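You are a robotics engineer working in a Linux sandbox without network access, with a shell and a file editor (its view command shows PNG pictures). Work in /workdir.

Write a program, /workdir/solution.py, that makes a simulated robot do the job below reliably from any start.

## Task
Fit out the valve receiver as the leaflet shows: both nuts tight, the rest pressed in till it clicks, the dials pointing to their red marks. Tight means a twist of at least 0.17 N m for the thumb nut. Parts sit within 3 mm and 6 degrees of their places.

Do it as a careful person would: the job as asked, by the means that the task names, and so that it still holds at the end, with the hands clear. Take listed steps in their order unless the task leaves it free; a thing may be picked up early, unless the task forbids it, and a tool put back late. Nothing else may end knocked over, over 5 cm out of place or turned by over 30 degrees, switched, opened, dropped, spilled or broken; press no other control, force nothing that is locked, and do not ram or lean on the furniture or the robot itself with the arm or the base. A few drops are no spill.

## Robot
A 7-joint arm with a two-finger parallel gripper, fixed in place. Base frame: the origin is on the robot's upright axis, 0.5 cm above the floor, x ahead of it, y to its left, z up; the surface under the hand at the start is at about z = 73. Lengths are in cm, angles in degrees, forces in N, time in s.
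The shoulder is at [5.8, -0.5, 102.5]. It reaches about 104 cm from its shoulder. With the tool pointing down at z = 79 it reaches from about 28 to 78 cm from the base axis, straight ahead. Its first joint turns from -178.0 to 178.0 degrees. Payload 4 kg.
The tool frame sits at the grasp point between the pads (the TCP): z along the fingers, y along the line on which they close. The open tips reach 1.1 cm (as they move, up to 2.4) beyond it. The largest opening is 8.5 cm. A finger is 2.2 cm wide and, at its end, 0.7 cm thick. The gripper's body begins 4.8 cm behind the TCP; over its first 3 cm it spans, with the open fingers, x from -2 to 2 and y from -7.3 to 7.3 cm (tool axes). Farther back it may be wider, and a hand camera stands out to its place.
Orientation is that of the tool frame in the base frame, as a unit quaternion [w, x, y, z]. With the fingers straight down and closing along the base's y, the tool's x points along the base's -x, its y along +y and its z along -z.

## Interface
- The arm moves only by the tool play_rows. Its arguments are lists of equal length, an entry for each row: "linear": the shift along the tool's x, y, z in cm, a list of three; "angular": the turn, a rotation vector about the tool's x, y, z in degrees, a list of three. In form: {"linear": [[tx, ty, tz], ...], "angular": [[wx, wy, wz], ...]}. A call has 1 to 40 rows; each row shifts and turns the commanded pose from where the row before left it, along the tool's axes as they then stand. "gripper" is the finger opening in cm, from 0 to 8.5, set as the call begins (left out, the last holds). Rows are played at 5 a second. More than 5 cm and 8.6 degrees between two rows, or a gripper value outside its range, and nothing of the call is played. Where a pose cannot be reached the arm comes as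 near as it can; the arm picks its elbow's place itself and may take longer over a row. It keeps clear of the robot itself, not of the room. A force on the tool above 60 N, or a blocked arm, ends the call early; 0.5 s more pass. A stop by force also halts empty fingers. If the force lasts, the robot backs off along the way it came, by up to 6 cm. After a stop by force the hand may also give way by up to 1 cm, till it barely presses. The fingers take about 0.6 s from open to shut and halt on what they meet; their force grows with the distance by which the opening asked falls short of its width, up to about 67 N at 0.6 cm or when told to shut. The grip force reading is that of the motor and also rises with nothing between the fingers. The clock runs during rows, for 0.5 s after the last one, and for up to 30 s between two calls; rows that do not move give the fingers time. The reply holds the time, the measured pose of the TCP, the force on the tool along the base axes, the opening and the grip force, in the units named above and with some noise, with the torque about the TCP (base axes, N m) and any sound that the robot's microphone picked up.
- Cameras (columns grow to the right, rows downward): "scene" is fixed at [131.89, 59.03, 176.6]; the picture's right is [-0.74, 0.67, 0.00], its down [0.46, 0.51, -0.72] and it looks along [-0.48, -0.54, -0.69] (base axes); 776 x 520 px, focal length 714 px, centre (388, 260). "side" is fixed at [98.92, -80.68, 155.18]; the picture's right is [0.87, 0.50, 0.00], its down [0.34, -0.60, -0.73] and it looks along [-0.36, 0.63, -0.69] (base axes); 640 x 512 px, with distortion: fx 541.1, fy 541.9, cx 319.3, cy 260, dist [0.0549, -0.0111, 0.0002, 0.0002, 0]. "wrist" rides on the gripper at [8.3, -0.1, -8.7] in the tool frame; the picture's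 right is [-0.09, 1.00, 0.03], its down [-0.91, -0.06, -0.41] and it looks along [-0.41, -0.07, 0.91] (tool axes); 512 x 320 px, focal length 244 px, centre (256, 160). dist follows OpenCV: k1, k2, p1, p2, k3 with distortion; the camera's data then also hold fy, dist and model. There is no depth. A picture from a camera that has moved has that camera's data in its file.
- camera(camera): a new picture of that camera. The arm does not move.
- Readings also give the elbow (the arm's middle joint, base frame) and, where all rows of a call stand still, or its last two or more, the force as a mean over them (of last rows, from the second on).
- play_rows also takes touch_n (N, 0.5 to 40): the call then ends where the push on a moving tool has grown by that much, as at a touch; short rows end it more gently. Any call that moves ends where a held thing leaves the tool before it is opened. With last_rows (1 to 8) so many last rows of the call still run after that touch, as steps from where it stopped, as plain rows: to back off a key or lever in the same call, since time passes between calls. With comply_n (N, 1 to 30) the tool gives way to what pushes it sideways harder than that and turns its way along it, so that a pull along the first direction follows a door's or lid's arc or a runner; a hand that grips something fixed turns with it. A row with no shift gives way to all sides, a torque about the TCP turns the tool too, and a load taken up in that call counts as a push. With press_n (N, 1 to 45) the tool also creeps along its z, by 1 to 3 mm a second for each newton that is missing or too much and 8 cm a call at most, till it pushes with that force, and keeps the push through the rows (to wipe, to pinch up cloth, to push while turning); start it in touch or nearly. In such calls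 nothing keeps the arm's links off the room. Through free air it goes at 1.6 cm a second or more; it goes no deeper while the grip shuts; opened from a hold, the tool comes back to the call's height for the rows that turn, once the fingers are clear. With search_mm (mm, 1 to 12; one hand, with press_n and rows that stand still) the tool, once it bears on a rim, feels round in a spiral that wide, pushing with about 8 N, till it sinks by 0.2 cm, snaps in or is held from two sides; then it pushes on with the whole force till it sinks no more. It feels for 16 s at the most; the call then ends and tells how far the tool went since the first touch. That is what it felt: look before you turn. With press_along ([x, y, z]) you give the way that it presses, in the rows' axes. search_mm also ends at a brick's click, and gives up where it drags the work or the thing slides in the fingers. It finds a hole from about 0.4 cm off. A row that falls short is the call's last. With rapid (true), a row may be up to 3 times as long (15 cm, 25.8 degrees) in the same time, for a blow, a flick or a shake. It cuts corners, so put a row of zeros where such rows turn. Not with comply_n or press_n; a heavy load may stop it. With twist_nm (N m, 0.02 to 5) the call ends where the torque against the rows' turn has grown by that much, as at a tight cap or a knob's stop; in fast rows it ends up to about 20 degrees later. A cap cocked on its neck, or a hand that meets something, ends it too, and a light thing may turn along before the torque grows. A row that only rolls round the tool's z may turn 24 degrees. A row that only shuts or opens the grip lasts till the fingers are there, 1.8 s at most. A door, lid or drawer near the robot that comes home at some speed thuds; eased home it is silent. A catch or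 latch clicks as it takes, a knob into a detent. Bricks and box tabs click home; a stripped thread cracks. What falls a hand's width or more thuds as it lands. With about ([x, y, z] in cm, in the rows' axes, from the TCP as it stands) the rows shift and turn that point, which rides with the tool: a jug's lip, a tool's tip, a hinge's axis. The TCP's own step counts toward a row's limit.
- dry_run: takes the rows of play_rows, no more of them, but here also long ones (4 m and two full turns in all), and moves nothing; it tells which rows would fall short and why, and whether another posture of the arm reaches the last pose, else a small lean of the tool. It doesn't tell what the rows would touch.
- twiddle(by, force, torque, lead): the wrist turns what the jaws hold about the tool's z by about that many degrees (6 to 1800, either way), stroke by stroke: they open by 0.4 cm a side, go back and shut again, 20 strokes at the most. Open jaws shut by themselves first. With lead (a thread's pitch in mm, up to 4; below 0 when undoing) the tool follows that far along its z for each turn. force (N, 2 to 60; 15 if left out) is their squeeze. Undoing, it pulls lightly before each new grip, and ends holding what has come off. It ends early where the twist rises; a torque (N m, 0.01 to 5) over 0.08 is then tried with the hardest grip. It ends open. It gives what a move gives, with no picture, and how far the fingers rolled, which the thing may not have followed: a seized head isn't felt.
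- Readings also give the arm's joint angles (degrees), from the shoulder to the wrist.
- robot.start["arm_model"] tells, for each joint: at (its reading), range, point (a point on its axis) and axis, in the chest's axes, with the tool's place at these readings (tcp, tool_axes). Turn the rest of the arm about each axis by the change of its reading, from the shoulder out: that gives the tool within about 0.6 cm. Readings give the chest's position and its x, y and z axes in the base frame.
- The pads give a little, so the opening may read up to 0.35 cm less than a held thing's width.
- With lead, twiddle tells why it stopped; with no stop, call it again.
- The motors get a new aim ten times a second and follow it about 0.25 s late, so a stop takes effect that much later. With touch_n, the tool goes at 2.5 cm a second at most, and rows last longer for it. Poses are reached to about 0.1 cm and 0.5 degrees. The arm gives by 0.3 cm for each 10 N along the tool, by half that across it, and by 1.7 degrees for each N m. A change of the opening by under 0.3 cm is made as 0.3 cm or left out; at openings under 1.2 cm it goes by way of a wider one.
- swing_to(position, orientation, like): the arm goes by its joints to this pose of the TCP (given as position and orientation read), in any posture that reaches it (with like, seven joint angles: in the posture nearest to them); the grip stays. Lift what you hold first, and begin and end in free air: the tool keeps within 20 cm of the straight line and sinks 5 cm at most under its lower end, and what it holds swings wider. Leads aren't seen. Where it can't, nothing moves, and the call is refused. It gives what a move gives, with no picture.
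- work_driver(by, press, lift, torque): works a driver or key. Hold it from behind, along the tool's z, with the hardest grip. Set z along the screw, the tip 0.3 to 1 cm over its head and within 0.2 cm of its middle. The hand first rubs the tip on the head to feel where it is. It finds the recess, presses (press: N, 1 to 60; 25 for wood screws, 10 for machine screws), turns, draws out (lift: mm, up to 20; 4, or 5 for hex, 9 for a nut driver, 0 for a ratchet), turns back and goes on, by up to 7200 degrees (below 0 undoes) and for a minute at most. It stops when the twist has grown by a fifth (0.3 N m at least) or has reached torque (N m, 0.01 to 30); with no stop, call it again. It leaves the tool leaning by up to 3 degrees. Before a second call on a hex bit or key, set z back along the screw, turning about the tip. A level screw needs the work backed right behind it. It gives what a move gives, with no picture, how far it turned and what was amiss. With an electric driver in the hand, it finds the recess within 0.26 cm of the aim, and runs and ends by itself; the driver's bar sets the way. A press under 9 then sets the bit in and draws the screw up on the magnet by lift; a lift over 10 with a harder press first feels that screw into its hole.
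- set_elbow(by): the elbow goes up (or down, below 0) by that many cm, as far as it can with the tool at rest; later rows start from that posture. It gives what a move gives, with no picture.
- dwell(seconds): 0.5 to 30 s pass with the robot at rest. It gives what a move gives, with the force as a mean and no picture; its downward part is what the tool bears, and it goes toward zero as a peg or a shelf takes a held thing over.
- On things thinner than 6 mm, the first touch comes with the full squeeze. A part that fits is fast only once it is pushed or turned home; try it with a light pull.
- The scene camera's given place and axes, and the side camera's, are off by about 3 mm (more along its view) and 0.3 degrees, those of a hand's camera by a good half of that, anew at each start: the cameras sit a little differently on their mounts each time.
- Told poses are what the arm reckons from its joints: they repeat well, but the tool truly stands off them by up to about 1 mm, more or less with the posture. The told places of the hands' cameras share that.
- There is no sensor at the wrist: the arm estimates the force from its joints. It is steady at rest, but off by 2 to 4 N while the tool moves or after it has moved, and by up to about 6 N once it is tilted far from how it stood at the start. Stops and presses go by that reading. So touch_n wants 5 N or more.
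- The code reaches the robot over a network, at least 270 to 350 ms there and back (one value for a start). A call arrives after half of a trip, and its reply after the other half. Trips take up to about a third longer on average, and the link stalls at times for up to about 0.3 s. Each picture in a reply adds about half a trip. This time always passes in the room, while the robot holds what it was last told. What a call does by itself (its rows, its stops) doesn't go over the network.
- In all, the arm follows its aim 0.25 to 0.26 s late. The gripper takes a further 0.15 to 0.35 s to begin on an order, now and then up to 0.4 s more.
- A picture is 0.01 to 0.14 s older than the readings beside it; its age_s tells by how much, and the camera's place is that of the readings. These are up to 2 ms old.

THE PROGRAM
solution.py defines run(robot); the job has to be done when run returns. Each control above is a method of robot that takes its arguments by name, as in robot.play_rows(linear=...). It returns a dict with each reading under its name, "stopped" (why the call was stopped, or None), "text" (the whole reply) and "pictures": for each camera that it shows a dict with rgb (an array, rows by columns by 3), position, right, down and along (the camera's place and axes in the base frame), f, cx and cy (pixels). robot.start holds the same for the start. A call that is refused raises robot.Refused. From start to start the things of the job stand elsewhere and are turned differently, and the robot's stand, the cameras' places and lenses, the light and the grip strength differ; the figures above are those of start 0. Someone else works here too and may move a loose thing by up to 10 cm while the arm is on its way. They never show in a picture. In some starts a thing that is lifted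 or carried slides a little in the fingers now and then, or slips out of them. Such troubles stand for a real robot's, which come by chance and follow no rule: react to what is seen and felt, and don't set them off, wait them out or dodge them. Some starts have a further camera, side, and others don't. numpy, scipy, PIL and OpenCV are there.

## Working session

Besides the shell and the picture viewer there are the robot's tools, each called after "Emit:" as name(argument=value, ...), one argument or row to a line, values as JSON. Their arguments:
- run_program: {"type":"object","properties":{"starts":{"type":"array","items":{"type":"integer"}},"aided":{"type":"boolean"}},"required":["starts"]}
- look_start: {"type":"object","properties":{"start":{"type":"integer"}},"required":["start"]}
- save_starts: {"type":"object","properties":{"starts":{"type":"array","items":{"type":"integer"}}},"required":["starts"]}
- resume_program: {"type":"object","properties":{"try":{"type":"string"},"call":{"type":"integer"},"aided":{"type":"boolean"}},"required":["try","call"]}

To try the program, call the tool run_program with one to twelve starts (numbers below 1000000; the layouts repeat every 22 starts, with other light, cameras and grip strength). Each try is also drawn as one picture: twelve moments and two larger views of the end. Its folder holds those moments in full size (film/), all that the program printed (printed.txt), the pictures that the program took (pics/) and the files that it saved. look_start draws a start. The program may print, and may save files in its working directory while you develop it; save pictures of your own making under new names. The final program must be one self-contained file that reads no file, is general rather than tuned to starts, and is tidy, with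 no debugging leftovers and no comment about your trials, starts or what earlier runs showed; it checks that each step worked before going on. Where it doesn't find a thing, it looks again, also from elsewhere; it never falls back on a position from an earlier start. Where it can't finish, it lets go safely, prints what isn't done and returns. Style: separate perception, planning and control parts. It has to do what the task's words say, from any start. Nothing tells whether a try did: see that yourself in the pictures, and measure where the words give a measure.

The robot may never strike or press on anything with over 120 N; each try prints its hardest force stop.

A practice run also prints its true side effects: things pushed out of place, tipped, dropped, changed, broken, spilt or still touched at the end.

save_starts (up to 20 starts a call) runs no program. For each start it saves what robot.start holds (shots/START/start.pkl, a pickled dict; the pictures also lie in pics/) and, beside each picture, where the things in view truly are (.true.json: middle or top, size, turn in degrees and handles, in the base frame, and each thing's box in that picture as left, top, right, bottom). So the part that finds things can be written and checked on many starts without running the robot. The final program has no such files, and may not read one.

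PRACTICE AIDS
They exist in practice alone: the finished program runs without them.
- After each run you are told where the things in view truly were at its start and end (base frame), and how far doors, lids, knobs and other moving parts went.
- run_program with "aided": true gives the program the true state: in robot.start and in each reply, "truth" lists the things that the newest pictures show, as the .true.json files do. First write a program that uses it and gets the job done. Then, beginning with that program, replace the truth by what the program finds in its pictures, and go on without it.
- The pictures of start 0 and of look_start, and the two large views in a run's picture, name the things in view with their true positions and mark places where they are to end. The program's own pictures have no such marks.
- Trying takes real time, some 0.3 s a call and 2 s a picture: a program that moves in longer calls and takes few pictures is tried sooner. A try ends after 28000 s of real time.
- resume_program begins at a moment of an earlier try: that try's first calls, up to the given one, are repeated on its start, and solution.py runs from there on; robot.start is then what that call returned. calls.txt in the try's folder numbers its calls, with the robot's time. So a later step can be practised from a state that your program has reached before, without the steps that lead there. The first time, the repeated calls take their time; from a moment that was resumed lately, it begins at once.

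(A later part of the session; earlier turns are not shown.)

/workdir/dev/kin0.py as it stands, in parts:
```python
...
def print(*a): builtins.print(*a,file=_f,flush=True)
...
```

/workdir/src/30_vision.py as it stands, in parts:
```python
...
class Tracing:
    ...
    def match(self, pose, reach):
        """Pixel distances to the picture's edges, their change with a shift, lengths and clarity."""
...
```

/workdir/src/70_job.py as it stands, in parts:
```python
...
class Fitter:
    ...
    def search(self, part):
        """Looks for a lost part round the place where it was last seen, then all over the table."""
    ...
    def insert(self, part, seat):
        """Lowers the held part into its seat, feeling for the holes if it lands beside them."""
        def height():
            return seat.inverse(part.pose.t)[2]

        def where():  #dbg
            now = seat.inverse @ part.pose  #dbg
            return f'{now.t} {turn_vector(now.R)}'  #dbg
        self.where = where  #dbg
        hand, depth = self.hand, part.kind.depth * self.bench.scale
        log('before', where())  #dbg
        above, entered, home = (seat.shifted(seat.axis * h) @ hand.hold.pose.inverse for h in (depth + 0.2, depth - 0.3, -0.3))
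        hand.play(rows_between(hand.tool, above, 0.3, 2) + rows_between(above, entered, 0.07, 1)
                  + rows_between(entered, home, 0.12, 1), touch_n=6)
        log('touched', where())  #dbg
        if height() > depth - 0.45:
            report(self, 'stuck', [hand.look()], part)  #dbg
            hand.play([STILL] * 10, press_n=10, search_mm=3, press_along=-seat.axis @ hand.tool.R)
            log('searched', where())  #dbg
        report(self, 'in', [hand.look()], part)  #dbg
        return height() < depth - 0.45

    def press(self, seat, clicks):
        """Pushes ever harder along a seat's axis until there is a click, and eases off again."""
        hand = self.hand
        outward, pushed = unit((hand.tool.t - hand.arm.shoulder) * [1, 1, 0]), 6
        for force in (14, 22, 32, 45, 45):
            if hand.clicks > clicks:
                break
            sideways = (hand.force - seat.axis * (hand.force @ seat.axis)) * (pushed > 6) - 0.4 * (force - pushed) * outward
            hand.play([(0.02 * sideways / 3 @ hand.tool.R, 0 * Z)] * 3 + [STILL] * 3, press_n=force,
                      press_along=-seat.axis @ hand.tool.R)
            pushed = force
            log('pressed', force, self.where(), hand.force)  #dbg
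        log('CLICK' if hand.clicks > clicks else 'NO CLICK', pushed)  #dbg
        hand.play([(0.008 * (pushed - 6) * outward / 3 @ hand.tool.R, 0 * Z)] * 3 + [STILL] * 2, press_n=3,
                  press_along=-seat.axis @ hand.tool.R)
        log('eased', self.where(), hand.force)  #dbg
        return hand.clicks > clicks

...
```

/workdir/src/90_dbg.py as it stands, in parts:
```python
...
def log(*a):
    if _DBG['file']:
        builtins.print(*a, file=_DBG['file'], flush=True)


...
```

```bash
cd /workdir && ls runs/009_start10 | head -30; cat runs/009_start10/printed.txt | tail -30; ls runs/009_start10/*.txt runs/009_start10/*.json 2>/dev/null
```

```text
calls.txt
d001_survey.jpg
d002_inspect_transformer.jpg
d003_hover_transformer.jpg
d004_lifted_transformer.jpg
d005_seat_transformer.jpg
d006_seat_transformer.jpg
d007_in_transformer.jpg
d008_done_transformer.jpg
d009_inspect_thumbnut.jpg
d010_hover_thumbnut.jpg
d011_lifted_thumbnut.jpg
d012_seat_thumbnut.jpg
d013_seat_thumbnut.jpg
d014_in_thumbnut.jpg
d015_done_thumbnut.jpg
d016_inspect_condenser.jpg
d017_hover_condenser.jpg
d018_lifted_condenser.jpg
d019_inspect_condenser.jpg
d020_hover_condenser.jpg
d021_lifted_condenser.jpg
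d022_seat_condenser.jpg
d023_seat_condenser.jpg
d024_stuck_condenser.jpg
d025_in_condenser.jpg
d026_done_condenser.jpg
d027_inspect_condenser.jpg
d028_hover_condenser.jpg
d029_lifted_condenser.jpg
runs/009_start10/calls.txt
runs/009_start10/log.txt
runs/009_start10/printed.txt
```

```bash
cd /workdir && cat > dev/brief.py <<'EOF'
import sys,re
# usage: brief.py RUN_START [kind filter] ; one line per attempt
run,s=sys.argv[1].split('_'); flt=sys.argv[2] if len(sys.argv)>2 else ''
out=[]
for l in open(f'/workdir/runs/{int(run):03d}_start{s}/log.txt'):
    l=re.sub(r' +',' ',l.rstrip()).replace('[ ','[').replace(' ]',']')
    if l.startswith('=='):
        m=re.match(r'== (.*) attempt (\d+) call (\d+) t (\d+)',l); out.append(f'{m[1]}#{m[2]} c{m[3]} t{m[4]}:')
    elif not out: continue
    elif l.startswith(' .'):
        for k in ('REFUSED','WANTED'):
            if k in l: out[-1]+=' '+k+';'
        m=re.search(r"'heard': '([^']*)'",l)
        if m and m[1]!='snap': out[-1]+=' HEARD '+m[1]+';'
    elif l.startswith('plan'): out[-1]+=' '+' '.join(l.split()[1:5])+';'
    elif l.startswith('seating'): out[-1]+=' '+l.replace('seating','S')+';'
    elif l.startswith('hold'):
        if 'SLID' in l: out[-1]+=' SLID;'
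    elif l.startswith('cabinet'):
        v=[float(x) for x in re.findall(r'-?\d+\.\d*',l)]
        if max(map(abs,v[:3]))>0.25 or max(map(abs,v[3:6]))>1 or v[6]<.35: out[-1]+=f' CAB{v[:3]} {v[5]} s{v[6]};'
    elif l.startswith(('touched','searched','eased')): out[-1]+=' '+l[0]+l[l.index('['):l.index(']')+1]+';'
    elif l.startswith(('CLICK','NO CLICK','TROUBLE','!')): out[-1]+=' '+l+';'
    elif re.match(r'd\d+_inspect',l): out[-1]+=' '+l[:4]+(' q'+l.split()[2] if ' q ' in l else ' lost')+';'
    elif re.match(r'd\d+_done',l):
        m=re.search(r'true-est (.*)',l); out[-1]+=' '+l[:4]+' q'+l.split()[2]+' '+(m[1] if m else '')
for o in out:
    if re.search(flt,o): print(o)
EOF
python dev/brief.py 9_1
```

```text
transformer#0 c26 t36: d002 q1.14; direct 0.1 lean 12.0; S 0.1 lean 11.0; t[-0.05 0.13 0.17]; NO CLICK 45; e[-0. 0.05 0.14]; d008 q0.41 [-0.01 -0.1 0.12] tilt 0/0 yaw 83.0/83
thumb nut#0 c57 t106: d009 q0.69; direct 0.2 lean 3.0; S 0.0 lean 0.0; t[-0.01 -0.06 0.45]; d015 q0.07 [-0.04 -0.03 0.58] tilt 0/0 yaw -85.0/83
condenser#0 c141 t318: d016 q1.05; direct 3.7 lean 45.0; S 1.6 lean 47.0; REFUSED; t[0.01 0.07 0.8]; s[0.01 0.32 0.1]; CLICK 45; e[-0. 0.3 -0.04]; CAB[-0.24, 0.05, -0.02] -1.95 s0.46; d023 q0.52 [-0.17 -0.03 0.07] tilt 0/0 yaw 81.0/81
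condenser#0 c177 t404: d024 q0.94; direct 3.4 lean 44.0; S 1.0 lean 45.0; REFUSED; SLID; t[-0.06 -0.19 -0.26]; NO CLICK 45; e[-0.05 -0.26 -0.41]; d030 q0.11 [-1.97 0.1 -0.36] tilt 41/0 yaw 81.0/81
dial#0 c213 t482: d031 q1.17; direct 0.1 lean 0.0; S 0.0 lean 1.0; t[-0.02 -0.02 0.31]; CLICK 45; e[-0.07 -0.04 0.14]; d037 q0.54 [-0.05 0.03 0.14] tilt 0/0 yaw 82.0/171
dial#0 c245 t538: d038 q1.11; direct 0.9 lean 7.0; S 0.2 lean 13.0; t[0.04 -0.03 0.51]; CLICK 45; e[-0.06 -0.03 0.29]; d044 q0.64 [-0.1 -0.02 0.24] tilt 0/0 yaw 82.0/171
pilot light#0 c277 t597: d045 q0.94; direct 4.1 lean 49.0; TROUBLE the fingers met something;
pilot light#1 c291 t629: d047 q0.79; direct 4.1 lean 51.0; TROUBLE the fingers met something;
pilot light#2 c305 t658: d049 q0.79; direct 4.2 lean 50.0; TROUBLE the fingers met something;
pilot light#3 c320 t689: d051 q0.83; direct 4.1 lean 49.0; TROUBLE the fingers met something;
pilot light#4 c335 t720: d053 q0.60; direct 3.7 lean 40.0; S 1.0 lean 45.0; CAB[0.03, 0.0, 0.0] -0.25 s0.34; t[0.01 -0.04 0.99]; s[0.08 0.03 0.61]; TROUBLE it did not go in; REFUSED; REFUSED;
orange coil#0 c366 t802: d060 q1.09; relay 6.1 lean 29.0; TROUBLE the fingers met something;
orange coil#1 c382 t838: d062 q1.27; relay 6.1 lean 29.0; TROUBLE the fingers met something;
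orange coil#2 c394 t859: d064 q1.25; relay 6.2 lean 14.0; TROUBLE the fingers met something;
orange coil#3 c407 t883: d066 q1.32; relay 6.1 lean 29.0; TROUBLE the fingers met something;
orange coil#4 c421 t909: d068 q1.24; relay 6.2 lean 14.0; TROUBLE the fingers met something;
green coil#0 c434 t932: WANTED; d071 q0.93; direct 0.0 lean 0.0; S 0.0 lean 1.0; CAB[0.14, 0.27, -0.17] -0.82 s0.34; t[-0.02 -0.03 1.15]; s[0.29 0.04 1.17]; TROUBLE it did not go in;
green coil#1 c490 t1061: S 0.0 lean 0.0; CAB[-0.15, -1.01, 0.02] 0.03 s0.49; t[-0.06 0.02 0.41]; CLICK 45; e[-0.03 0.08 0.25]; d081 q0.30 [-0.09 0.07 0.14] tilt 0/1 yaw 80.0/80
gold valve#0 c505 t1092: d082 q0.91; direct 1.4 lean 51.0; S 0.5 lean 33.0; t[-0.06 -0.03 1.07]; s[0.03 0.03 0.55]; TROUBLE it did not go in;
gold valve#1 c532 t1157: S 0.6 lean 34.0; t[0.02 0.02 1.07]; s[0.05 -0.47 0.62]; TROUBLE it did not go in;
gold valve#2 c545 t1194: REFUSED;
gold valve#3 c552 t1210: d093 q0.87; direct 1.5 lean 50.0; S 0.6 lean 34.0; CAB[-0.38, 0.43, 0.03] -3.35 s0.51; t[-0.01 0.04 1.04]; s[-0.31 0.04 1.04]; TROUBLE it did not go in;
gold valve#4 c583 t1286: S 0.6 lean 35.0; t[-0.07 -0.03 1.06]; s[-0.41 -0.11 1.03]; TROUBLE it did not go in;
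red valve#0 c600 t1334: d104 q0.96; direct 3.9 lean 33.0; S 1.5 lean 55.0; REFUSED; t[-0.03 -0. 0.78]; s[0.07 0.05 0.59]; TROUBLE it did not go in;
red valve#1 c626 t1397: S 1.5 lean 54.0; CAB[0.04, -0.1, 0.0] -1.33 s0.48; t[0.02 0.07 1.03]; s[0.17 -0.07 0.56]; TROUBLE it did not go in;
red valve#2 c636 t1427: REFUSED;
red valve#3 c643 t1443: d115 q0.98; direct 3.0 lean 6.0; SLID; S inf lean 79.0; S 3.0 lean 78.0; t[0.07 0.01 0.96]; s[0.27 0.16 0.47]; CLICK 22; e[0.44 0.21 0.01]; CAB[0.12, -0.66, -0.03] 0.05 s0.43; d122 q0.22 [-0.06 0.07 0.05] tilt 0/0 yaw 75.0/75
silver valve#0 c674 t1513: d123 q1.06; relay 2.8 lean 5.0;
silver valve#1 c695 t1563: d126 q1.15; direct 1.3 lean 50.0; S 0.6 lean 34.0; t[-0.05 -0.01 1.08]; s[0.14 0.17 0.64]; TROUBLE it did not go in;
silver valve#2 c721 t1625: S 0.6 lean 35.0; t[-0.02 -0.01 1.12]; s[-0.35 -0.08 1.09]; TROUBLE it did not go in;
silver valve#3 c731 t1654:
silver valve#4 c736 t1670: d137 q1.02; direct 1.3 lean 50.0; S 0.6 lean 34.0; CAB[-0.22, -0.3, -0.01] 0.41 s0.47; t[-0.07 0.01 1.11]; s[0.07 -0.13 1.12]; TROUBLE it did not go in;
horn#0 c771 t1755: d144 q0.82; relay 3.9 lean 46.0;
horn#1 c791 t1813: d147 q0.88; direct 3.3 lean 45.0; S inf lean 44.0; S 1.1 lean 45.0; t[0.01 -0. 0.06]; NO CLICK 45; e[0.06 0.02 -0.04]; d153 q0.58 [-0.16 0.02 0.01] tilt 0/0 yaw 75.0/-15
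```

```bash
cd /workdir && for s in 3 8; do echo "=== $s"; python dev/brief.py 9_$s; done
```

```text
=== 3
transformer#0 c26 t35: d002 q0.96; direct 0.8 lean 0.0; S 0.0 lean 1.0; CAB[-0.09, -0.13, -0.03] -0.37 s0.31; CAB[0.02, 0.05, -0.0] 0.08 s0.31; t[-0.04 0.04 0.46]; NO CLICK 45; e[-0.58 0.36 -1.36]; CAB[0.24, -0.06, 0.06] -0.69 s0.33; d008 q0.24 [-0.06 0.04 0.32] tilt 0/1 yaw 42.0/42
thumb nut#0 c59 t114: d010 q0.72; direct 2.6 lean 22.0; S 1.7 lean 23.0; t[-0.13 -0.01 1.48]; s[-0.21 -0.07 0.11]; d017 q0.09 [-0.03 -0.01 0.58] tilt 0/0 yaw -112.0/42
condenser#0 c191 t378: d018 q0.67; direct 3.8 lean 24.0; S 2.2 lean 63.0; REFUSED; SLID; CAB[0.08, -0.06, 0.04] -0.08 s0.43; SLID; t[-0.05 0.03 -0.25]; NO CLICK 45; e[-0.24 -0.53 -2.85]; d024 q0.15 [-1.12 1.4 -0.48] tilt 51/0 yaw 42.0/42
condenser#0 c224 t445: d025 q0.61; makeshift 5.2 lean 14.0; SLID;
condenser#1 c246 t494: d028 q0.70; direct 2.4 lean 56.0; SLID; S 0.7 lean 39.0; SLID; t[-0.02 -0.03 0.94]; s[-0.27 0.15 0.51]; TROUBLE it did not go in;
condenser#2 c272 t571: S 0.8 lean 41.0; CAB[-0.54, -0.01, -0.0] 1.08 s0.36; t[-0.01 0.01 0.37]; NO CLICK 45; e[0.01 -0.06 -0.28]; d038 q0.07 [-0.03 0.04 0.2] tilt 0/0 yaw 43.0/43
dial#0 c289 t598: d039 q0.98; direct 0.0 lean 1.0; S 0.0 lean 1.0; t[-0.02 -0.03 0.27]; CLICK 45; e[-0.06 -0.01 0.01]; d045 q0.40 [-0.06 -0.01 0.05] tilt 0/1 yaw 41.0/133
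dial#0 c319 t653: d046 q0.97; direct 0.2 lean 5.0; S 0.1 lean 12.0; t[0.06 0. 0.36]; CLICK 32; e[0.03 -0.01 0.15]; d052 q0.50 [-0.04 -0.05 0.21] tilt 0/0 yaw 43.0/133
pilot light#0 c348 t711: d053 lost; TROUBLE it is nowhere to be seen;
orange coil#0 c385 t773: d056 q1.06; relay 5.1 lean 3.0; SLID;
orange coil#1 c402 t811: d059 q1.12; direct 2.5 lean 55.0; S 0.6 lean 36.0; CAB[-0.95, -0.21, 0.03] -1.33 s0.41; t[0.07 -0.01 1.1]; s[-0.03 -0.36 0.21]; NO CLICK 45; e[-0.09 -0.11 -2.35]; d066 q-0.11 [1.72 -2.01 -0.76] tilt 41/0 yaw 42.0/42
green coil#0 c437 t879: d067 q1.05; direct 4.0 lean 56.0; S 0.7 lean 37.0; REFUSED; t[0.04 0.1 1.12]; s[-0.01 0. 0.16]; CLICK 6; e[-0.01 0. 0.16]; d074 q0.43 [-0.04 0.03 0.11] tilt 0/0 yaw -139.0/42
gold valve#0 c471 t948: d075 q0.73; direct 2.4 lean 40.0; S 1.0 lean 45.0; t[0. 0.06 1.05]; s[0.06 0.14 0.54]; TROUBLE it did not go in;
gold valve#1 c500 t1016: S 1.0 lean 45.0; t[-0.08 -0.01 0.99]; s[-0.19 -0.33 0.52]; TROUBLE it did not go in;
gold valve#2 c513 t1052:
gold valve#3 c518 t1068: d086 q0.78; direct 2.1 lean 41.0; S 1.0 lean 45.0; t[-0. 0.04 1.14]; s[0.31 -0.05 1.08]; TROUBLE it did not go in;
gold valve#4 c544 t1134: S 1.0 lean 45.0; CAB[-0.3, 0.06, 0.03] 0.61 s0.39; t[0. 0.04 1.09]; s[0.67 0.31 0.51]; CLICK 32; e[0.52 0.09 0.09]; CAB[0.27, 0.14, -0.0] -2.29 s0.36; d097 q0.53 [0.06 0.17 0.13] tilt 2/0 yaw 130.0/39
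red valve#0 c560 t1170: d098 q0.83; relay 2.8 lean 6.0;
red valve#1 c578 t1215: d101 q0.75; direct 1.6 lean 51.0; S 0.6 lean 34.0; t[0.08 -0.08 1.16]; s[-0.37 0.6 1.13]; TROUBLE it did not go in;
red valve#2 c606 t1272: S 0.5 lean 33.0; t[-0.03 0.02 1.15]; s[-0.27 -0.22 1.15]; TROUBLE it did not go in;
red valve#3 c618 t1303:
red valve#4 c624 t1319: d112 q0.78; direct 1.6 lean 50.0; S 0.6 lean 34.0; CAB[0.02, 0.01, 0.02] 0.09 s0.33; CAB[0.0, -0.02, 0.01] -0.07 s0.34; t[-0.11 -0.09 1.09]; s[-0.02 -0.04 0.22]; CLICK 14; e[-0.01 -0.05 0.16]; d119 q0.05 [-0. 0.06 0.24] tilt 3/0 yaw -140.0/40
silver valve#0 c657 t1391: d120 q0.85; direct 0.9 lean 24.0; S 0.2 lean 22.0; REFUSED; t[-0. -0.01 1.15]; s[0.33 0.04 0.62]; TROUBLE it did not go in;
silver valve#1 c686 t1461: S 0.3 lean 23.0; t[-0.05 0.06 1.06]; s[-0.02 0.48 0.09]; CLICK 6; e[-0.03 0.49 0.09]; CAB[0.37, 0.03, -0.03] -1.39 s0.46; d131 q0.56 [0.04 0.15 0.1] tilt 2/0 yaw -52.0/38
horn#0 c701 t1496: d132 q0.53; direct 1.3 lean 9.0; S 0.0 lean 10.0; t[-0.04 -0.01 1.57]; s[-0.02 -0. 0.31]; CLICK 22; e[-0.03 0.04 0.18]; d139 q0.23 [-0.15 0.08 0.05] tilt 0/1 yaw 38.0/-52
=== 8
transformer#0 c26 t34: d002 q0.97; direct 0.3 lean 11.0; S 0.1 lean 13.0; CAB[-0.01, -0.0, 0.03] -0.2 s0.34; t[-0.01 0.01 0.58]; NO CLICK 45; e[-0.04 0.03 0.4]; d008 q0.26 [0.01 0.02 0.28] tilt 0/1 yaw -92.0/88
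thumb nut#0 c57 t99: d010 q0.64; direct 0.9 lean 14.0; S 0.1 lean 7.0; CAB[0.1, 0.04, 0.39] 0.08 s0.46; t[0.07 -0.03 0.38]; d016 q0.30 [0.01 0.09 0.44] tilt 0/1 yaw 55.0/88 CAB[-0.06, -0.04, -0.18] -0.12 s0.51;
condenser#0 c173 t398: d017 q0.95; makeshift 5.5 lean 0.0;
condenser#1 c195 t452: d020 q1.04; direct 2.8 lean 46.0; S 1.0 lean 45.0; t[-0. 0.01 -0.01]; CLICK 14; e[0. -0.01 -0.13]; d026 q0.40 [-0.06 0.15 -0.] tilt 0/0 yaw 87.0/88
condenser#0 c223 t508: d027 q0.77; makeshift 5.5 lean 14.0;
condenser#1 c244 t567: d030 q0.83; direct 3.1 lean 44.0; S 1.1 lean 47.0; t[0.04 0.01 0.93]; s[0.05 0.11 0.03]; CLICK 6; e[0.04 0.1 0.02]; d037 q0.37 [-0.03 0.1 -0.01] tilt 0/0 yaw 88.0/87
dial#0 c275 t626: d038 q1.02; direct 0.5 lean 12.0; S 0.1 lean 11.0; t[-0. 0.05 0.11]; CLICK 22; e[-0.07 0.06 -0.06]; d044 q0.19 [-0. 0.12 0.09] tilt 0/0 yaw 82.0/178
dial#0 c303 t682: d045 q1.12; direct 1.1 lean 12.0; S 0.1 lean 13.0; t[-0.02 0.02 0.14]; CLICK 14; e[0. 0.01 -0.03]; d051 q0.28 [0.03 0.12 0.02] tilt 0/1 yaw 82.0/178
pilot light#0 c332 t738: d052 q0.64; relay 4.1 lean 7.0;
pilot light#1 c354 t785: d055 q0.74; direct 2.5 lean 52.0; S 0.6 lean 34.0; REFUSED; t[-0.04 0.03 0.06]; CLICK 6; e[-0.04 0.02 0.07]; d061 q0.43 [-0.02 0.02 0.15] tilt 1/0 yaw -80.0/88
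orange coil#0 c383 t843: d062 q0.52; relay 6.2 lean 27.0;
orange coil#1 c403 t895: d065 q1.06; direct 4.1 lean 47.0; S 2.0 lean 46.0; REFUSED; SLID; CAB[-0.1, -0.06, -0.28] 0.07 s0.4; t[0.01 -0.61 4.37]; s[-0. -1. 4.7]; TROUBLE it did not go in;
orange coil#2 c430 t955: S inf lean 62.0; S inf lean 44.0; REFUSED;
orange coil#3 c437 t972: d072 q1.05; relay 5.4 lean 3.0;
orange coil#4 c453 t1002: d075 q1.16; direct 3.9 lean 46.0; S 1.1 lean 45.0; t[0.04 0.02 0.35]; CLICK 14; e[0.08 -0.02 0.19]; d081 q0.72 [-0.09 0.06 0.05] tilt 0/1 yaw 88.0/88
green coil#0 c479 t1050: d082 q0.83; direct 0.1 lean 0.0; S 0.0 lean 2.0; t[0.03 0.01 0.21]; CLICK 14; e[0.03 0.01 0.09]; d088 q0.28 [0.01 0.02 0.06] tilt 0/1 yaw 88.0/88
gold valve#0 c509 t1109: d089 q0.77; direct 1.8 lean 31.0; S inf lean 54.0; S 1.5 lean 55.0; t[0.08 0.03 1.03]; s[0.02 0.09 0.51]; CLICK 22; e[0.05 -0. 0.03]; d096 q0.46 [0.02 0.09 0.08] tilt 1/0 yaw 178.0/87
red valve#0 c541 t1178: d097 q0.83; direct 1.9 lean 61.0; S 0.6 lean 34.0; REFUSED; t[0.03 -0.08 1.]; s[-0.05 -0.06 0.77]; TROUBLE it did not go in;
red valve#1 c568 t1251: S 0.5 lean 32.0; t[0. 0.01 0.97]; s[-0.08 -0.3 0.97]; TROUBLE it did not go in;
red valve#2 c578 t1281: REFUSED;
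red valve#3 c586 t1303: d108 q0.65; direct 1.9 lean 61.0; S 0.6 lean 34.0; REFUSED; t[-0.02 -0.03 1.12]; s[-0.08 -0.05 1.04]; TROUBLE it did not go in;
red valve#4 c616 t1378: S 1.4 lean 35.0; t[0.04 -0.01 1.08]; s[-0.09 -0.07 0.68]; TROUBLE it did not go in; REFUSED;
silver valve#0 c633 t1428: d119 q0.87; direct 2.3 lean 59.0; S 0.3 lean 25.0; TROUBLE no clear way for the arm;
silver valve#1 c649 t1462: S 0.3 lean 25.0; TROUBLE no clear way for the arm;
silver valve#2 c649 t1462:
silver valve#3 c656 t1486: d122 q0.86; direct 2.2 lean 62.0; S 0.3 lean 23.0; REFUSED; CAB[-0.65, -0.18, 0.01] 0.54 s0.37; t[0.05 0.05 0.94]; s[-0.04 -0.13 0.42]; CLICK 22; e[-0.05 -0.12 -0.06]; d129 q0.49 [0.03 -0.02 0.08] tilt 0/1 yaw 89.0/89
horn#0 c690 t1566: d130 q0.68; makeshift 4.5 lean 45.0; TROUBLE the fingers closed on nothing;
horn#1 c705 t1603: d132 q0.69; makeshift 4.4 lean 45.0; TROUBLE the fingers closed on nothing;
horn#2 c721 t1634: d134 q0.68; makeshift 4.6 lean 45.0; TROUBLE it slipped out of the fingers;
horn#3 c738 t1672: d139 lost; REFUSED; REFUSED; WANTED; HEARD thud; TROUBLE the arm was stopped on its way: the held thing left the tool; the commanded pose is now the measured one;
horn#4 c801 t1777: d143 q0.60; makeshift 6.6 lean 20.0; TROUBLE it slipped out of the fingers;
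```

```bash
cd /workdir && for s in 10 14 18 2; do echo "=== $s"; python dev/brief.py 9_$s; done; grep -h REFUSED runs/009_start1/log.txt | head -8 | cut -c1-260
```

```text
=== 10
transformer#0 c27 t34: d002 q0.92; direct 0.5 lean 0.0; S 0.0 lean 2.0; t[0.02 0. 0.18]; NO CLICK 45; e[-0.08 -0.12 0.06]; d008 q0.43 [-0.14 0.04 0.15] tilt 0/1 yaw 93.0/93
thumb nut#0 c60 t107: d009 q0.86; direct 0.4 lean 4.0; S 0.1 lean 6.0; t[-0.01 -0.01 0.44]; d015 q0.12 [-0.01 -0.02 0.59] tilt 0/0 yaw -25.0/93
condenser#0 c142 t308: d016 q0.65; relay 4.9 lean 30.0;
condenser#1 c165 t369: d019 q0.94; direct 2.7 lean 59.0; S 1.1 lean 35.0; t[-0.05 -0.01 1.03]; s[0.04 0.19 0.26]; CLICK 32; e[0.03 0.01 0.05]; d026 q0.52 [-0.03 0.03 0.05] tilt 0/0 yaw 93.0/93
condenser#0 c198 t437: d027 q0.79; makeshift 6.2 lean 14.0; SLID;
condenser#1 c217 t487: d030 q0.90; direct 4.2 lean 45.0; S 2.0 lean 46.0; REFUSED; t[0.06 0.09 0.14]; CLICK 14; e[0.02 0.05 0.03]; d036 q0.38 [-0.08 -0. 0.04] tilt 0/0 yaw 93.0/93
dial#0 c245 t538: d037 q1.14; direct 0.0 lean 1.0; S 0.0 lean 1.0; t[0.03 -0.01 1.06]; s[0.01 -0.01 0.03]; CLICK 6; e[0.02 0. 0.03]; d044 q0.57 [0.07 -0.06 -0.04] tilt 0/1 yaw 91.0/-177
dial#0 c274 t596: d045 q1.00; direct 0.0 lean 0.0; S 0.0 lean 1.0; t[-0.04 -0.04 0.22]; CLICK 22; e[-0.06 -0.03 0.08]; d051 q0.49 [-0.02 -0.04 0.03] tilt 0/0 yaw 92.0/-177
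pilot light#0 c304 t646: d052 q0.80; relay 4.3 lean 16.0; TROUBLE the fingers closed on nothing;
pilot light#1 c319 t679: d054 q0.72; relay 4.5 lean 17.0; TROUBLE the fingers closed on nothing;
pilot light#2 c331 t701: d056 q0.75; relay 4.5 lean 16.0; TROUBLE the fingers closed on nothing;
pilot light#3 c343 t724: d058 q0.71; makeshift 5.0 lean 0.0;
pilot light#4 c360 t758: d061 q0.83; relay 3.7 lean 5.0;
orange coil#0 c376 t789: d065 q1.06; relay 4.9 lean 21.0;
orange coil#1 c423 t886: d068 q1.28; direct 3.0 lean 56.0; S 0.8 lean 37.0; t[0.09 -0.01 1.07]; s[-0.02 0.1 0.1]; CLICK 6; e[-0.02 0.09 0.11]; d075 q0.66 [-0.09 -0.02 -0.02] tilt 0/0 yaw -87.0/93
green coil#0 c453 t947: d076 q0.89; direct 0.1 lean 0.0; S 0.5 lean 1.0; t[-0.02 0.07 1.07]; s[-0.08 -0.1 0.11]; CLICK 6; e[-0.09 -0.11 0.11]; d083 q0.57 [-0.01 -0.02 0.07] tilt 0/1 yaw 93.0/93
gold valve#0 c485 t1006: d084 q0.82; relay 2.6 lean 9.0;
gold valve#1 c508 t1055: d087 q0.91; direct 1.4 lean 51.0; S 0.6 lean 34.0; t[0.04 -0.02 1.]; s[0.01 -0.03 0.13]; CLICK 6; e[0.02 -0.04 0.12]; d094 q0.55 [0.08 -0.03 0.08] tilt 1/1 yaw -177.0/92
red valve#0 c540 t1116: d095 q0.65; direct 2.3 lean 51.0; S 0.6 lean 34.0; t[0.02 0.04 0.97]; s[-0. 0.03 0.19]; CLICK 14; e[0.02 -0.01 0.]; d102 q0.68 [-0.08 -0.04 0.1] tilt 1/0 yaw -177.0/93
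silver valve#0 c570 t1181: d103 q0.99; direct 1.8 lean 42.0; S 0.6 lean 35.0; t[-0. -0.03 1.09]; s[0.01 0.08 0.13]; CLICK 6; e[0.01 0.08 0.13]; d110 q0.62 [-0.03 0.12 0.13] tilt 1/0 yaw 93.0/92
horn#0 c601 t1248: d111 q0.75; direct 1.3 lean 11.0; S 0.1 lean 11.0; SLID; t[0.02 -0.03 0.88]; s[0.24 0.09 0.61]; NO CLICK 45; e[0.43 0.33 0.08]; d118 q-0.01 [14.98 7.05 -10.23] tilt 102/0 yaw 114.0/2
=== 14
transformer#0 c26 t34: d002 q1.17; direct 0.9 lean 12.0; S 0.1 lean 11.0; t[-0.02 0.05 0.2]; NO CLICK 45; e[0. 0.01 0.13]; d008 q0.53 [0.03 -0.07 0.19] tilt 0/0 yaw -131.0/-131
thumb nut#0 c56 t95: d009 q0.99; direct 0.8 lean 9.0; TROUBLE it has moved;
thumb nut#1 c68 t117: d011 q0.54; direct 0.1 lean 0.0; S 0.0 lean 2.0; t[-0.03 0.05 0.59]; d017 q0.15 [0.05 -0.04 0.46] tilt 0/1 yaw 3.0/-132 CAB[0.02, 0.07, -0.01] -0.13 s0.33;
condenser#0 c150 t316: d018 q0.91; makeshift 5.8 lean 14.0;
condenser#1 c170 t358: d021 q0.94; direct 2.6 lean 52.0; S 0.8 lean 39.0; REFUSED; t[-0.02 0.03 0.22]; CLICK 14; e[-0.06 0.07 0.09]; d027 q0.34 [0.12 -0.07 0.04] tilt 0/0 yaw -130.0/-132
condenser#0 c201 t418: d028 q0.88; relay 4.0 lean 1.0;
condenser#1 c219 t457: d031 q0.92; direct 2.7 lean 55.0; S 1.2 lean 38.0; t[-0.02 -0.03 1.1]; s[0.01 0.2 0.14]; CLICK 6; e[0.01 0.19 0.15]; d038 q0.34 [0.06 -0.07 0.04] tilt 0/0 yaw -133.0/-132
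dial#0 c249 t530: d039 q1.09; direct 0.2 lean 12.0; S 0.1 lean 13.0; t[0.04 0.03 0.4]; CLICK 45; e[0.04 0.11 0.22]; d045 q0.57 [0.05 0.03 0.2] tilt 0/0 yaw -131.0/-42
dial#0 c280 t586: d046 q1.14; direct 0.1 lean 0.0; S 0.0 lean 2.0; t[0.03 -0.07 1.17]; s[-0.14 -0.07 0.26]; CLICK 45; e[-0.13 -0. 0.11]; d053 q0.56 [-0.05 -0.09 0.13] tilt 0/0 yaw -132.0/-42
pilot light#0 c315 t651: d054 q0.72; direct 2.4 lean 54.0; S 0.5 lean 31.0; t[-0.03 -0.02 0.97]; s[0.04 0.19 0.07]; CLICK 6; e[0.05 0.19 0.06]; d061 q0.35 [0.1 0.16 0.08] tilt 2/1 yaw 79.0/-131
orange coil#0 c346 t718: d062 q1.19; direct 3.0 lean 56.0; S 0.6 lean 36.0; REFUSED; t[-0.03 0.03 1.03]; s[0.01 0.24 0.27]; CLICK 45; e[0.1 0.1 0.03]; d069 q0.50 [-0.07 0.1 -0.] tilt 0/0 yaw 48.0/-132
green coil#0 c379 t784: d070 q0.89; direct 0.4 lean 12.0; S 0.1 lean 11.0; t[-0.01 0. 0.37]; CLICK 32; e[-0.05 0.05 0.21]; d076 q0.90 [0.07 -0.05 0.16] tilt 0/0 yaw -132.0/-132
gold valve#0 c411 t844: d077 q0.91; relay 2.8 lean 20.0; SLID;
gold valve#1 c429 t889: d080 q0.96; direct 1.6 lean 50.0; S 0.6 lean 33.0; REFUSED; t[0.05 -0.08 1.07]; s[0.51 -0.29 1.02]; TROUBLE it did not go in;
gold valve#2 c459 t959: S 0.4 lean 28.0; t[-0.01 -0.12 1.01]; s[-0.25 0.11 0.5]; TROUBLE it did not go in;
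gold valve#3 c469 t987: REFUSED;
gold valve#4 c478 t1012: d091 q0.88; direct 1.6 lean 51.0; S 0.6 lean 33.0; REFUSED; t[0.04 0.03 1.02]; s[0.37 0.84 1.05]; TROUBLE it did not go in; REFUSED;
red valve#0 c516 t1096: d098 q0.55; direct 2.0 lean 41.0; S 1.0 lean 44.0; t[-0.1 -0.04 0.92]; s[0.11 -0.29 0.89]; TROUBLE it did not go in;
red valve#1 c545 t1165: S 1.1 lean 45.0; REFUSED; t[0.05 -0.09 0.82]; s[-0.71 -0.3 0.83]; TROUBLE it did not go in;
red valve#2 c559 t1208: REFUSED;
red valve#3 c568 t1231: d109 q0.39; direct 2.3 lean 51.0; TROUBLE it has moved;
red valve#4 c579 t1247: d111 q0.17; direct 1.8 lean 49.0; TROUBLE it has moved;
silver valve#0 c590 t1265: d113 q1.00; direct 1.7 lean 51.0; S 0.6 lean 33.0; t[-0.09 0.01 1.1]; s[0.08 -0.04 0.65]; TROUBLE it did not go in;
silver valve#1 c620 t1335: S 0.6 lean 34.0; t[-0.06 0.05 1.08]; s[0.05 0.08 0.69]; TROUBLE it did not go in;
silver valve#2 c630 t1362:
silver valve#3 c636 t1382: d124 q1.04; direct 1.7 lean 51.0; S 0.5 lean 33.0; REFUSED; CAB[-0.27, -0.42, 0.03] -1.01 s0.45; t[0.03 -0.02 1.13]; s[-0.34 -0.1 1.13]; TROUBLE it did not go in;
silver valve#4 c663 t1444: S 0.5 lean 32.0; SLID; t[-0.03 0.13 1.01]; s[-0.13 0.09 0.97]; TROUBLE it did not go in; REFUSED;
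horn#0 c682 t1497: d135 q0.44; direct 3.6 lean 24.0; TROUBLE the fingers met something;
horn#1 c696 t1524: d137 q0.60; direct 3.9 lean 25.0; TROUBLE the fingers met something;
horn#2 c708 t1544: d139 q0.63; direct 3.5 lean 23.0; TROUBLE the fingers met something;
horn#3 c720 t1564: d141 q0.67; direct 3.5 lean 23.0; TROUBLE the fingers met something;
horn#4 c732 t1583: d143 q0.60; direct 3.5 lean 23.0; TROUBLE the fingers met something;
=== 18
transformer#0 c27 t35: d002 q1.00; direct 0.8 lean 0.0; S 0.0 lean 2.0; t[0.06 0.06 0.29]; NO CLICK 45; e[-0.02 0.01 0.16]; d008 q0.22 [-0.06 0.06 0.15] tilt 0/1 yaw 154.0/154
thumb nut#0 c60 t106: d009 q0.74; direct 0.9 lean 4.0; S 0.1 lean 6.0; t[0.06 -0.04 0.54]; d015 q0.00 [-0.07 0.07 0.63] tilt 0/1 yaw 93.0/154
condenser#0 c148 t333: d016 q0.95; makeshift 5.3 lean 31.0; TROUBLE it has moved;
condenser#1 c159 t362: d018 q0.68; relay 4.9 lean 29.0;
condenser#2 c181 t413: d021 q1.03; direct 2.6 lean 56.0; S 0.6 lean 35.0; CAB[-0.01, -0.02, -0.01] -0.15 s0.33; t[-0. -0.02 1.1]; s[-0.02 0.13 0.27]; CLICK 14; e[-0.02 0.1 0.12]; d028 q0.29 [-0.06 0.04 -0.08] tilt 0/0 yaw -26.0/154
condenser#0 c212 t470: d030 q0.95; relay 4.7 lean 18.0;
condenser#1 c260 t570: d033 q1.01; direct 2.5 lean 54.0; S 0.7 lean 37.0; CAB[0.01, -0.01, -0.0] 0.0 s0.32; t[0.02 0.08 1.04]; s[-0.04 -0.06 0.05]; CLICK 6; e[-0.04 -0.06 0.04]; d040 q0.25 [-0.08 0.05 -0.06] tilt 0/0 yaw -27.0/154
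dial#0 c289 t628: d041 q1.09; direct 0.0 lean 0.0; S 0.0 lean 0.0; t[-0.02 0.01 0.33]; CLICK 14; e[-0.02 0.02 0.14]; d047 q0.44 [-0.09 0.15 -0.03] tilt 0/0 yaw 157.0/-116
dial#0 c316 t679: d048 q1.02; direct 0.0 lean 0.0; S inf lean 5.0; S 0.0 lean 0.0; t[-0.04 -0.02 0.26]; CLICK 22; e[-0.05 -0.03 0.11]; d054 q0.49 [-0.09 0.11 -0.02] tilt 0/0 yaw 153.0/-116
pilot light#0 c344 t729: d055 q0.81; makeshift 5.1 lean 0.0;
pilot light#1 c363 t780: d058 q0.78; direct 2.3 lean 55.0; S 0.5 lean 32.0; REFUSED; t[0.02 0.03 1.04]; s[0.01 0.04 0.12]; CLICK 6; e[0.02 0.04 0.12]; d065 q0.15 [0.03 -0.07 0.06] tilt 1/0 yaw -79.0/154
orange coil#0 c396 t838: d066 q1.10; makeshift 5.0 lean 0.0;
orange coil#1 c415 t878: d069 q0.93; direct 2.5 lean 58.0; S 0.6 lean 34.0; REFUSED; t[-0. -0.02 1.16]; s[-0.04 0.35 0.34]; CLICK 45; e[-0.72 -0.24 -0.42]; d076 q0.61 [-0.04 -0.02 0.02] tilt 0/0 yaw 154.0/154
green coil#0 c448 t938: d077 q0.78; direct 0.2 lean 0.0; S 0.0 lean 3.0; t[-0.09 -0.05 0.27]; CLICK 22; e[-0.12 -0.04 0.11]; d083 q0.11 [-0.05 0.02 -0.08] tilt 0/1 yaw 154.0/154
gold valve#0 c478 t1002: d084 q0.78; relay 2.7 lean 5.0;
gold valve#1 c496 t1051: d087 q1.01; direct 1.4 lean 51.0; S 0.5 lean 33.0; t[-0.07 0.03 1.09]; s[-0.41 -0.32 1.09]; TROUBLE it did not go in;
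gold valve#2 c523 t1114: S 0.5 lean 33.0; t[0.02 -0.06 1.1]; s[-0.11 -0.86 1.09]; TROUBLE it did not go in;
gold valve#3 c533 t1132:
gold valve#4 c539 t1149: d098 q0.93; direct 1.3 lean 50.0; S 0.6 lean 35.0; t[-0.05 0.07 1.02]; s[0.01 -0.17 0.47]; CLICK 22; e[0.01 -0.19 0.06]; d105 q0.40 [0.03 0.15 0.09] tilt 1/0 yaw -116.0/154
red valve#0 c573 t1220: d106 q0.81; relay 4.1 lean 5.0;
red valve#1 c594 t1258: d109 q0.93; direct 3.3 lean 42.0; S 2.4 lean 44.0; t[-0. 0.01 1.06]; s[-0.03 -0.01 0.59]; TROUBLE it did not go in;
red valve#2 c617 t1315: S 3.2 lean 43.0; t[-0.11 0.05 1.05]; s[-0.17 -0.06 1.05]; TROUBLE it did not go in;
red valve#3 c629 t1344: REFUSED;
red valve#4 c635 t1358: d120 q0.76; direct 2.3 lean 61.0; S 1.2 lean 23.0; t[0.07 -0.06 1.2]; s[-0.08 -0.08 1.18]; TROUBLE it did not go in;
silver valve#0 c669 t1438: d127 q0.81; direct 0.9 lean 35.0; S 0.6 lean 34.0; t[0.06 -0.02 0.84]; s[0.08 -0.06 0.48]; CLICK 14; e[0.09 -0.03 0.11]; d134 q0.45 [0.06 0.13 0.08] tilt 1/0 yaw 65.0/155
horn#0 c700 t1508: d135 q0.59; direct 1.5 lean 12.0; S 0.5 lean 12.0; t[-0.1 -0.01 1.37]; s[0.25 -0.08 -0.05]; CLICK 6; e[0.24 -0.09 -0.07]; d142 q0.31 [-0.09 -0.05 0.01] tilt 0/1 yaw 154.0/65
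=== 2
transformer#0 c26 t32: d003 q0.81; direct 0.6 lean 23.0; SLID; S inf lean 8.0; S 0.2 lean 21.0; REFUSED; HEARD thud; TROUBLE it slipped out of the fingers;
transformer#1 c70 t115: d007 q0.72; direct 2.0 lean 35.0; S 0.5 lean 33.0; t[0.01 0. 0.07]; NO CLICK 45; e[-0.93 -0.09 0.01]; CAB[0.63, -0.01, -0.01] 0.28 s0.45; d013 q0.47 [0.03 -0.03 0.11] tilt 2/3 yaw 166.0/-14
thumb nut#0 c107 t188: d014 q0.75; direct 1.9 lean 22.0; S 1.6 lean 24.0; t[-0.05 -0. 0.59]; d020 q0.13 [0.05 -0.06 0.43] tilt 2/2 yaw -164.0/-14 CAB[0.58, 0.12, 0.01] -0.05 s0.63;
condenser#0 c217 t411: d021 q0.57; direct 3.2 lean 36.0; S 1.5 lean 54.0; SLID; t[0. -0.05 -0.36]; NO CLICK 45; e[0.16 -0.01 -0.4]; d027 q-0.13 [-0.74 -3.6 -1.14] tilt 89/2 yaw 164.0/-14
condenser#0 c249 t477: d028 q0.82; makeshift 5.5 lean 0.0; SLID;
condenser#1 c268 t523: d031 q0.83; direct 2.3 lean 51.0; S 0.7 lean 38.0; REFUSED; t[-0.04 0.03 1.07]; s[0.02 0.2 0.23]; CLICK 14; e[-0.02 0.15 0.11]; d038 q0.61 [-0.09 -0.15 -0.04] tilt 2/2 yaw 166.0/-14
dial#0 c299 t589: d039 q1.04; direct 0.0 lean 0.0; S 0.0 lean 1.0; t[-0.02 -0.04 1.3]; s[0.13 0.14 1.12]; TROUBLE it did not go in;
dial#1 c324 t651: S 0.8 lean 5.0; t[0.05 -0.15 1.27]; s[0.45 -0.18 1.22]; TROUBLE it did not go in;
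dial#2 c334 t680:
   . swing_to REFUSED it found no way there; nothing moved
SWING REFUSED [  1.  52.   4.  86.  94.  63. -60.] [  9.  31.   0. 134. 157.  33.   7.] [57.83  2.02 86.94]
   . swing_to REFUSED it found no way there; nothing moved
SWING REFUSED [-43.  51.  -1.  86. -60.  50. -60.] [ 19.  21.   0. 125. -71. -21.  49.] [58.61  7.4  93.94]
   . swing_to REFUSED it found no way there; nothing moved
SWING REFUSED [-14.  58.  -2.  64. -45.  78. -55.] [-19.  59.  -1.  67. -95.  -0.  -9.] [ 88.36 -26.7   87.38]
   . swing_to REFUSED it found no way there; nothing moved
SWING REFUSED [-17.  59.   3.  67. -78.   2. -29.] [ -23.   60.    0.   70. -145.  -78.   36.] [ 44.87 -35.08  80.22]
```

```bash
cd /workdir && for s in 1 3 8 10 14 18; do echo "=== $s"; grep -E 'valve|^touched|^searched|^hold' runs/009_start$s/log.txt | awk '/== gold valve attempt 0/{f=1} f' | grep -E '_(hover|lifted|stuck|in)_.*valve|^searched' | sed -E 's/ +/ /g; s/true-est //; s/valve//' | awk '/_hover/{printf "\n%s", $1; n=split($0,a," "); printf " %s %s", a[n-2],a[n]; next} /_lifted/{next} /_stuck/{n=split($0,a," "); printf " | stuck %s %s", a[n-2],a[n]; next} /^searched/{sub(/\] .*/,"]"); printf " %s", $0; next} /_in_/{n=split($0,a," "); printf " in %s %s", a[n-2],a[n]}'; echo; done
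```

```text
=== 1

d083_hover_gold 85/85 22.0/-45 | stuck 1/0 79.0/-10 searched [0.03 0.03 0.55] in 1/1 79.0/-11 | stuck 1/0 -105.0/170 searched [ 0.05 -0.47 0.62] in 1/1 -104.0/171
d094_hover_gold 85/85 -140.0/-144 | stuck 0/0 -86.0/-104 searched [-0.31 0.04 1.04] in 0/0 -87.0/-105 | stuck 1/0 -80.0/-104 searched [-0.41 -0.11 1.03] in 0/0 -81.0/-105
d105_hover_red 85/85 -130.0/50 | stuck 1/1 76.0/-104 searched [0.07 0.05 0.59] in 1/3 75.0/-106 | stuck 0/1 77.0/-105 searched [ 0.17 -0.07 0.56] in 3/4 75.0/-107
d116_hover_red 85/85 -127.0/50 | stuck 1/0 74.0/-105 searched [0.27 0.16 0.47] in 1/1 75.0/-104
d124_hover_silver 85/86 -91.0/99
d127_hover_silver 85/85 -6.0/-175 | stuck 1/0 -14.0/-105 searched [0.14 0.17 0.64] in 1/0 -15.0/-106 | stuck 1/1 -14.0/-105 searched [-0.35 -0.08 1.09] in 1/0 -15.0/-106
d138_hover_silver 85/85 -5.0/-175 | stuck 1/0 -11.0/-105 searched [ 0.07 -0.13 1.12] in 2/1 -12.0/-106
=== 3

d076_hover_gold 85/85 -44.0/147 | stuck 0/0 133.0/41 searched [0.06 0.14 0.54] in 4/3 131.0/39 | stuck 0/0 -143.0/131 searched [-0.19 -0.33 0.52] in 3/2 -139.0/135
d087_hover_gold 85/85 -44.0/147 | stuck 1/0 123.0/41 searched [ 0.31 -0.05 1.08] in 1/0 123.0/41 | stuck 1/1 127.0/42 searched [0.67 0.31 0.51] in 4/1 130.0/43
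d099_hover_red 95/96 45.0/69
d102_hover_red 85/86 179.0/150 | stuck 1/0 -158.0/130 searched [-0.37 0.6 1.13] in 0/0 -159.0/129 | stuck 2/1 -159.0/129 searched [-0.27 -0.22 1.15] in 6/0 -160.0/129
d113_hover_red 85/86 4.0/-151 | stuck 2/0 -137.0/129 searched [-0.02 -0.04 0.22] in 3/1 -140.0/127
d121_hover_silver 0/0 94.0/94 | stuck 1/1 -55.0/-50 searched [0.33 0.04 0.62] in 4/1 -50.0/-47 | stuck 2/0 -52.0/-50 searched [-0.02 0.48 0.09] in 2/1 -52.0/-50 searched [-0.02 -0. 0.31]
=== 8

d090_hover_gold 85/86 145.0/-35 | stuck 1/1 178.0/-2 searched [0.02 0.09 0.51] in 1/1 178.0/-2
d098_hover_red 95/96 -72.0/-46 | stuck 0/1 -87.0/177 searched [-0.05 -0.06 0.77] in 1/0 -90.0/174 | stuck 0/1 -80.0/178 searched [-0.08 -0.3 0.97] in 0/0 -81.0/177
d109_hover_red 95/96 -71.0/-45 | stuck 0/1 -86.0/178 searched [-0.08 -0.05 1.04] in 2/1 -88.0/177 | stuck 1/1 -87.0/179 searched [-0.09 -0.07 0.68] in 1/1 -90.0/175
d120_hover_silver 83/83 53.0/-95
d123_hover_silver 85/86 97.0/-59 | stuck 1/1 86.0/-1 searched [-0.04 -0.13 0.42] in 1/1 89.0/1
=== 10

d085_hover_gold 96/96 33.0/-133
d088_hover_gold 85/86 -169.0/178 | stuck 2/1 -178.0/93 searched [ 0.01 -0.03 0.13] in 2/0 -177.0/93
d096_hover_red 85/86 -61.0/-70 | stuck 2/1 -175.0/93 searched [-0. 0.03 0.19] in 1/1 -177.0/91
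d104_hover_silver 77/77 -119.0/115 | stuck 0/1 92.0/2 searched [0.01 0.08 0.13] in 1/1 93.0/3 searched [0.24 0.09 0.61]
=== 14

d078_hover_gold 85/86 7.0/-162
d081_hover_gold 85/85 -158.0/23 | stuck 2/0 -54.0/138 searched [ 0.51 -0.29 1.02] in 6/0 -53.0/139 | stuck 0/0 -45.0/138 searched [-0.25 0.11 0.5 ] in 4/2 -42.0/141
d092_hover_gold 85/85 -160.0/33 | stuck 0/1 -49.0/-132 searched [0.37 0.84 1.05] in 1/1 -49.0/-132
d099_hover_red 85/86 -52.0/-76 | stuck 1/1 -140.0/138 searched [ 0.11 -0.29 0.89] in 1/2 -139.0/138 | stuck 0/1 -145.0/138 searched [-0.71 -0.3 0.83] in 1/1 -145.0/137
d110_hover_red 85/86 8.0/7
d112_hover_red 85/84 8.0/9
d114_hover_silver 85/85 -23.0/-47 | stuck 2/1 -38.0/-132 searched [ 0.08 -0.04 0.65] in 3/2 -42.0/-136 | stuck 1/0 -40.0/-132 searched [0.05 0.08 0.69] in 2/2 -42.0/-134
d125_hover_silver 85/85 -23.0/-46 | stuck 2/1 -64.0/-133 searched [-0.34 -0.1 1.13] in 4/0 -65.0/-134 | stuck 1/0 -49.0/-133 searched [-0.13 0.09 0.97] in 2/1 -50.0/-134
=== 18

d085_hover_gold 85/85 22.0/-3
d088_hover_gold 85/86 163.0/153 | stuck 1/1 -157.0/154 searched [-0.41 -0.32 1.09] in 0/1 -158.0/153 | stuck 1/0 -154.0/154 searched [-0.11 -0.86 1.09] in 1/0 -154.0/154
d099_hover_gold 85/85 176.0/150 | stuck 1/1 -115.0/154 searched [ 0.01 -0.17 0.47] in 2/1 -116.0/153
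d107_hover_red 85/86 -153.0/-178
d110_hover_red 85/86 -167.0/148 | stuck 1/1 -115.0/154 searched [-0.03 -0.01 0.59] in 2/2 -115.0/155 | stuck 1/1 -113.0/155 searched [-0.17 -0.06 1.05] in 2/1 -113.0/155
d121_hover_red 85/85 -57.0/-91 | stuck 1/1 147.0/65 searched [-0.08 -0.08 1.18] in 1/2 145.0/63
d128_hover_silver 0/0 93.0/93 | stuck 0/0 65.0/65 searched [ 0.08 -0.06 0.48] in 1/0 65.0/65 searched [ 0.25 -0.08 -0.05]
```

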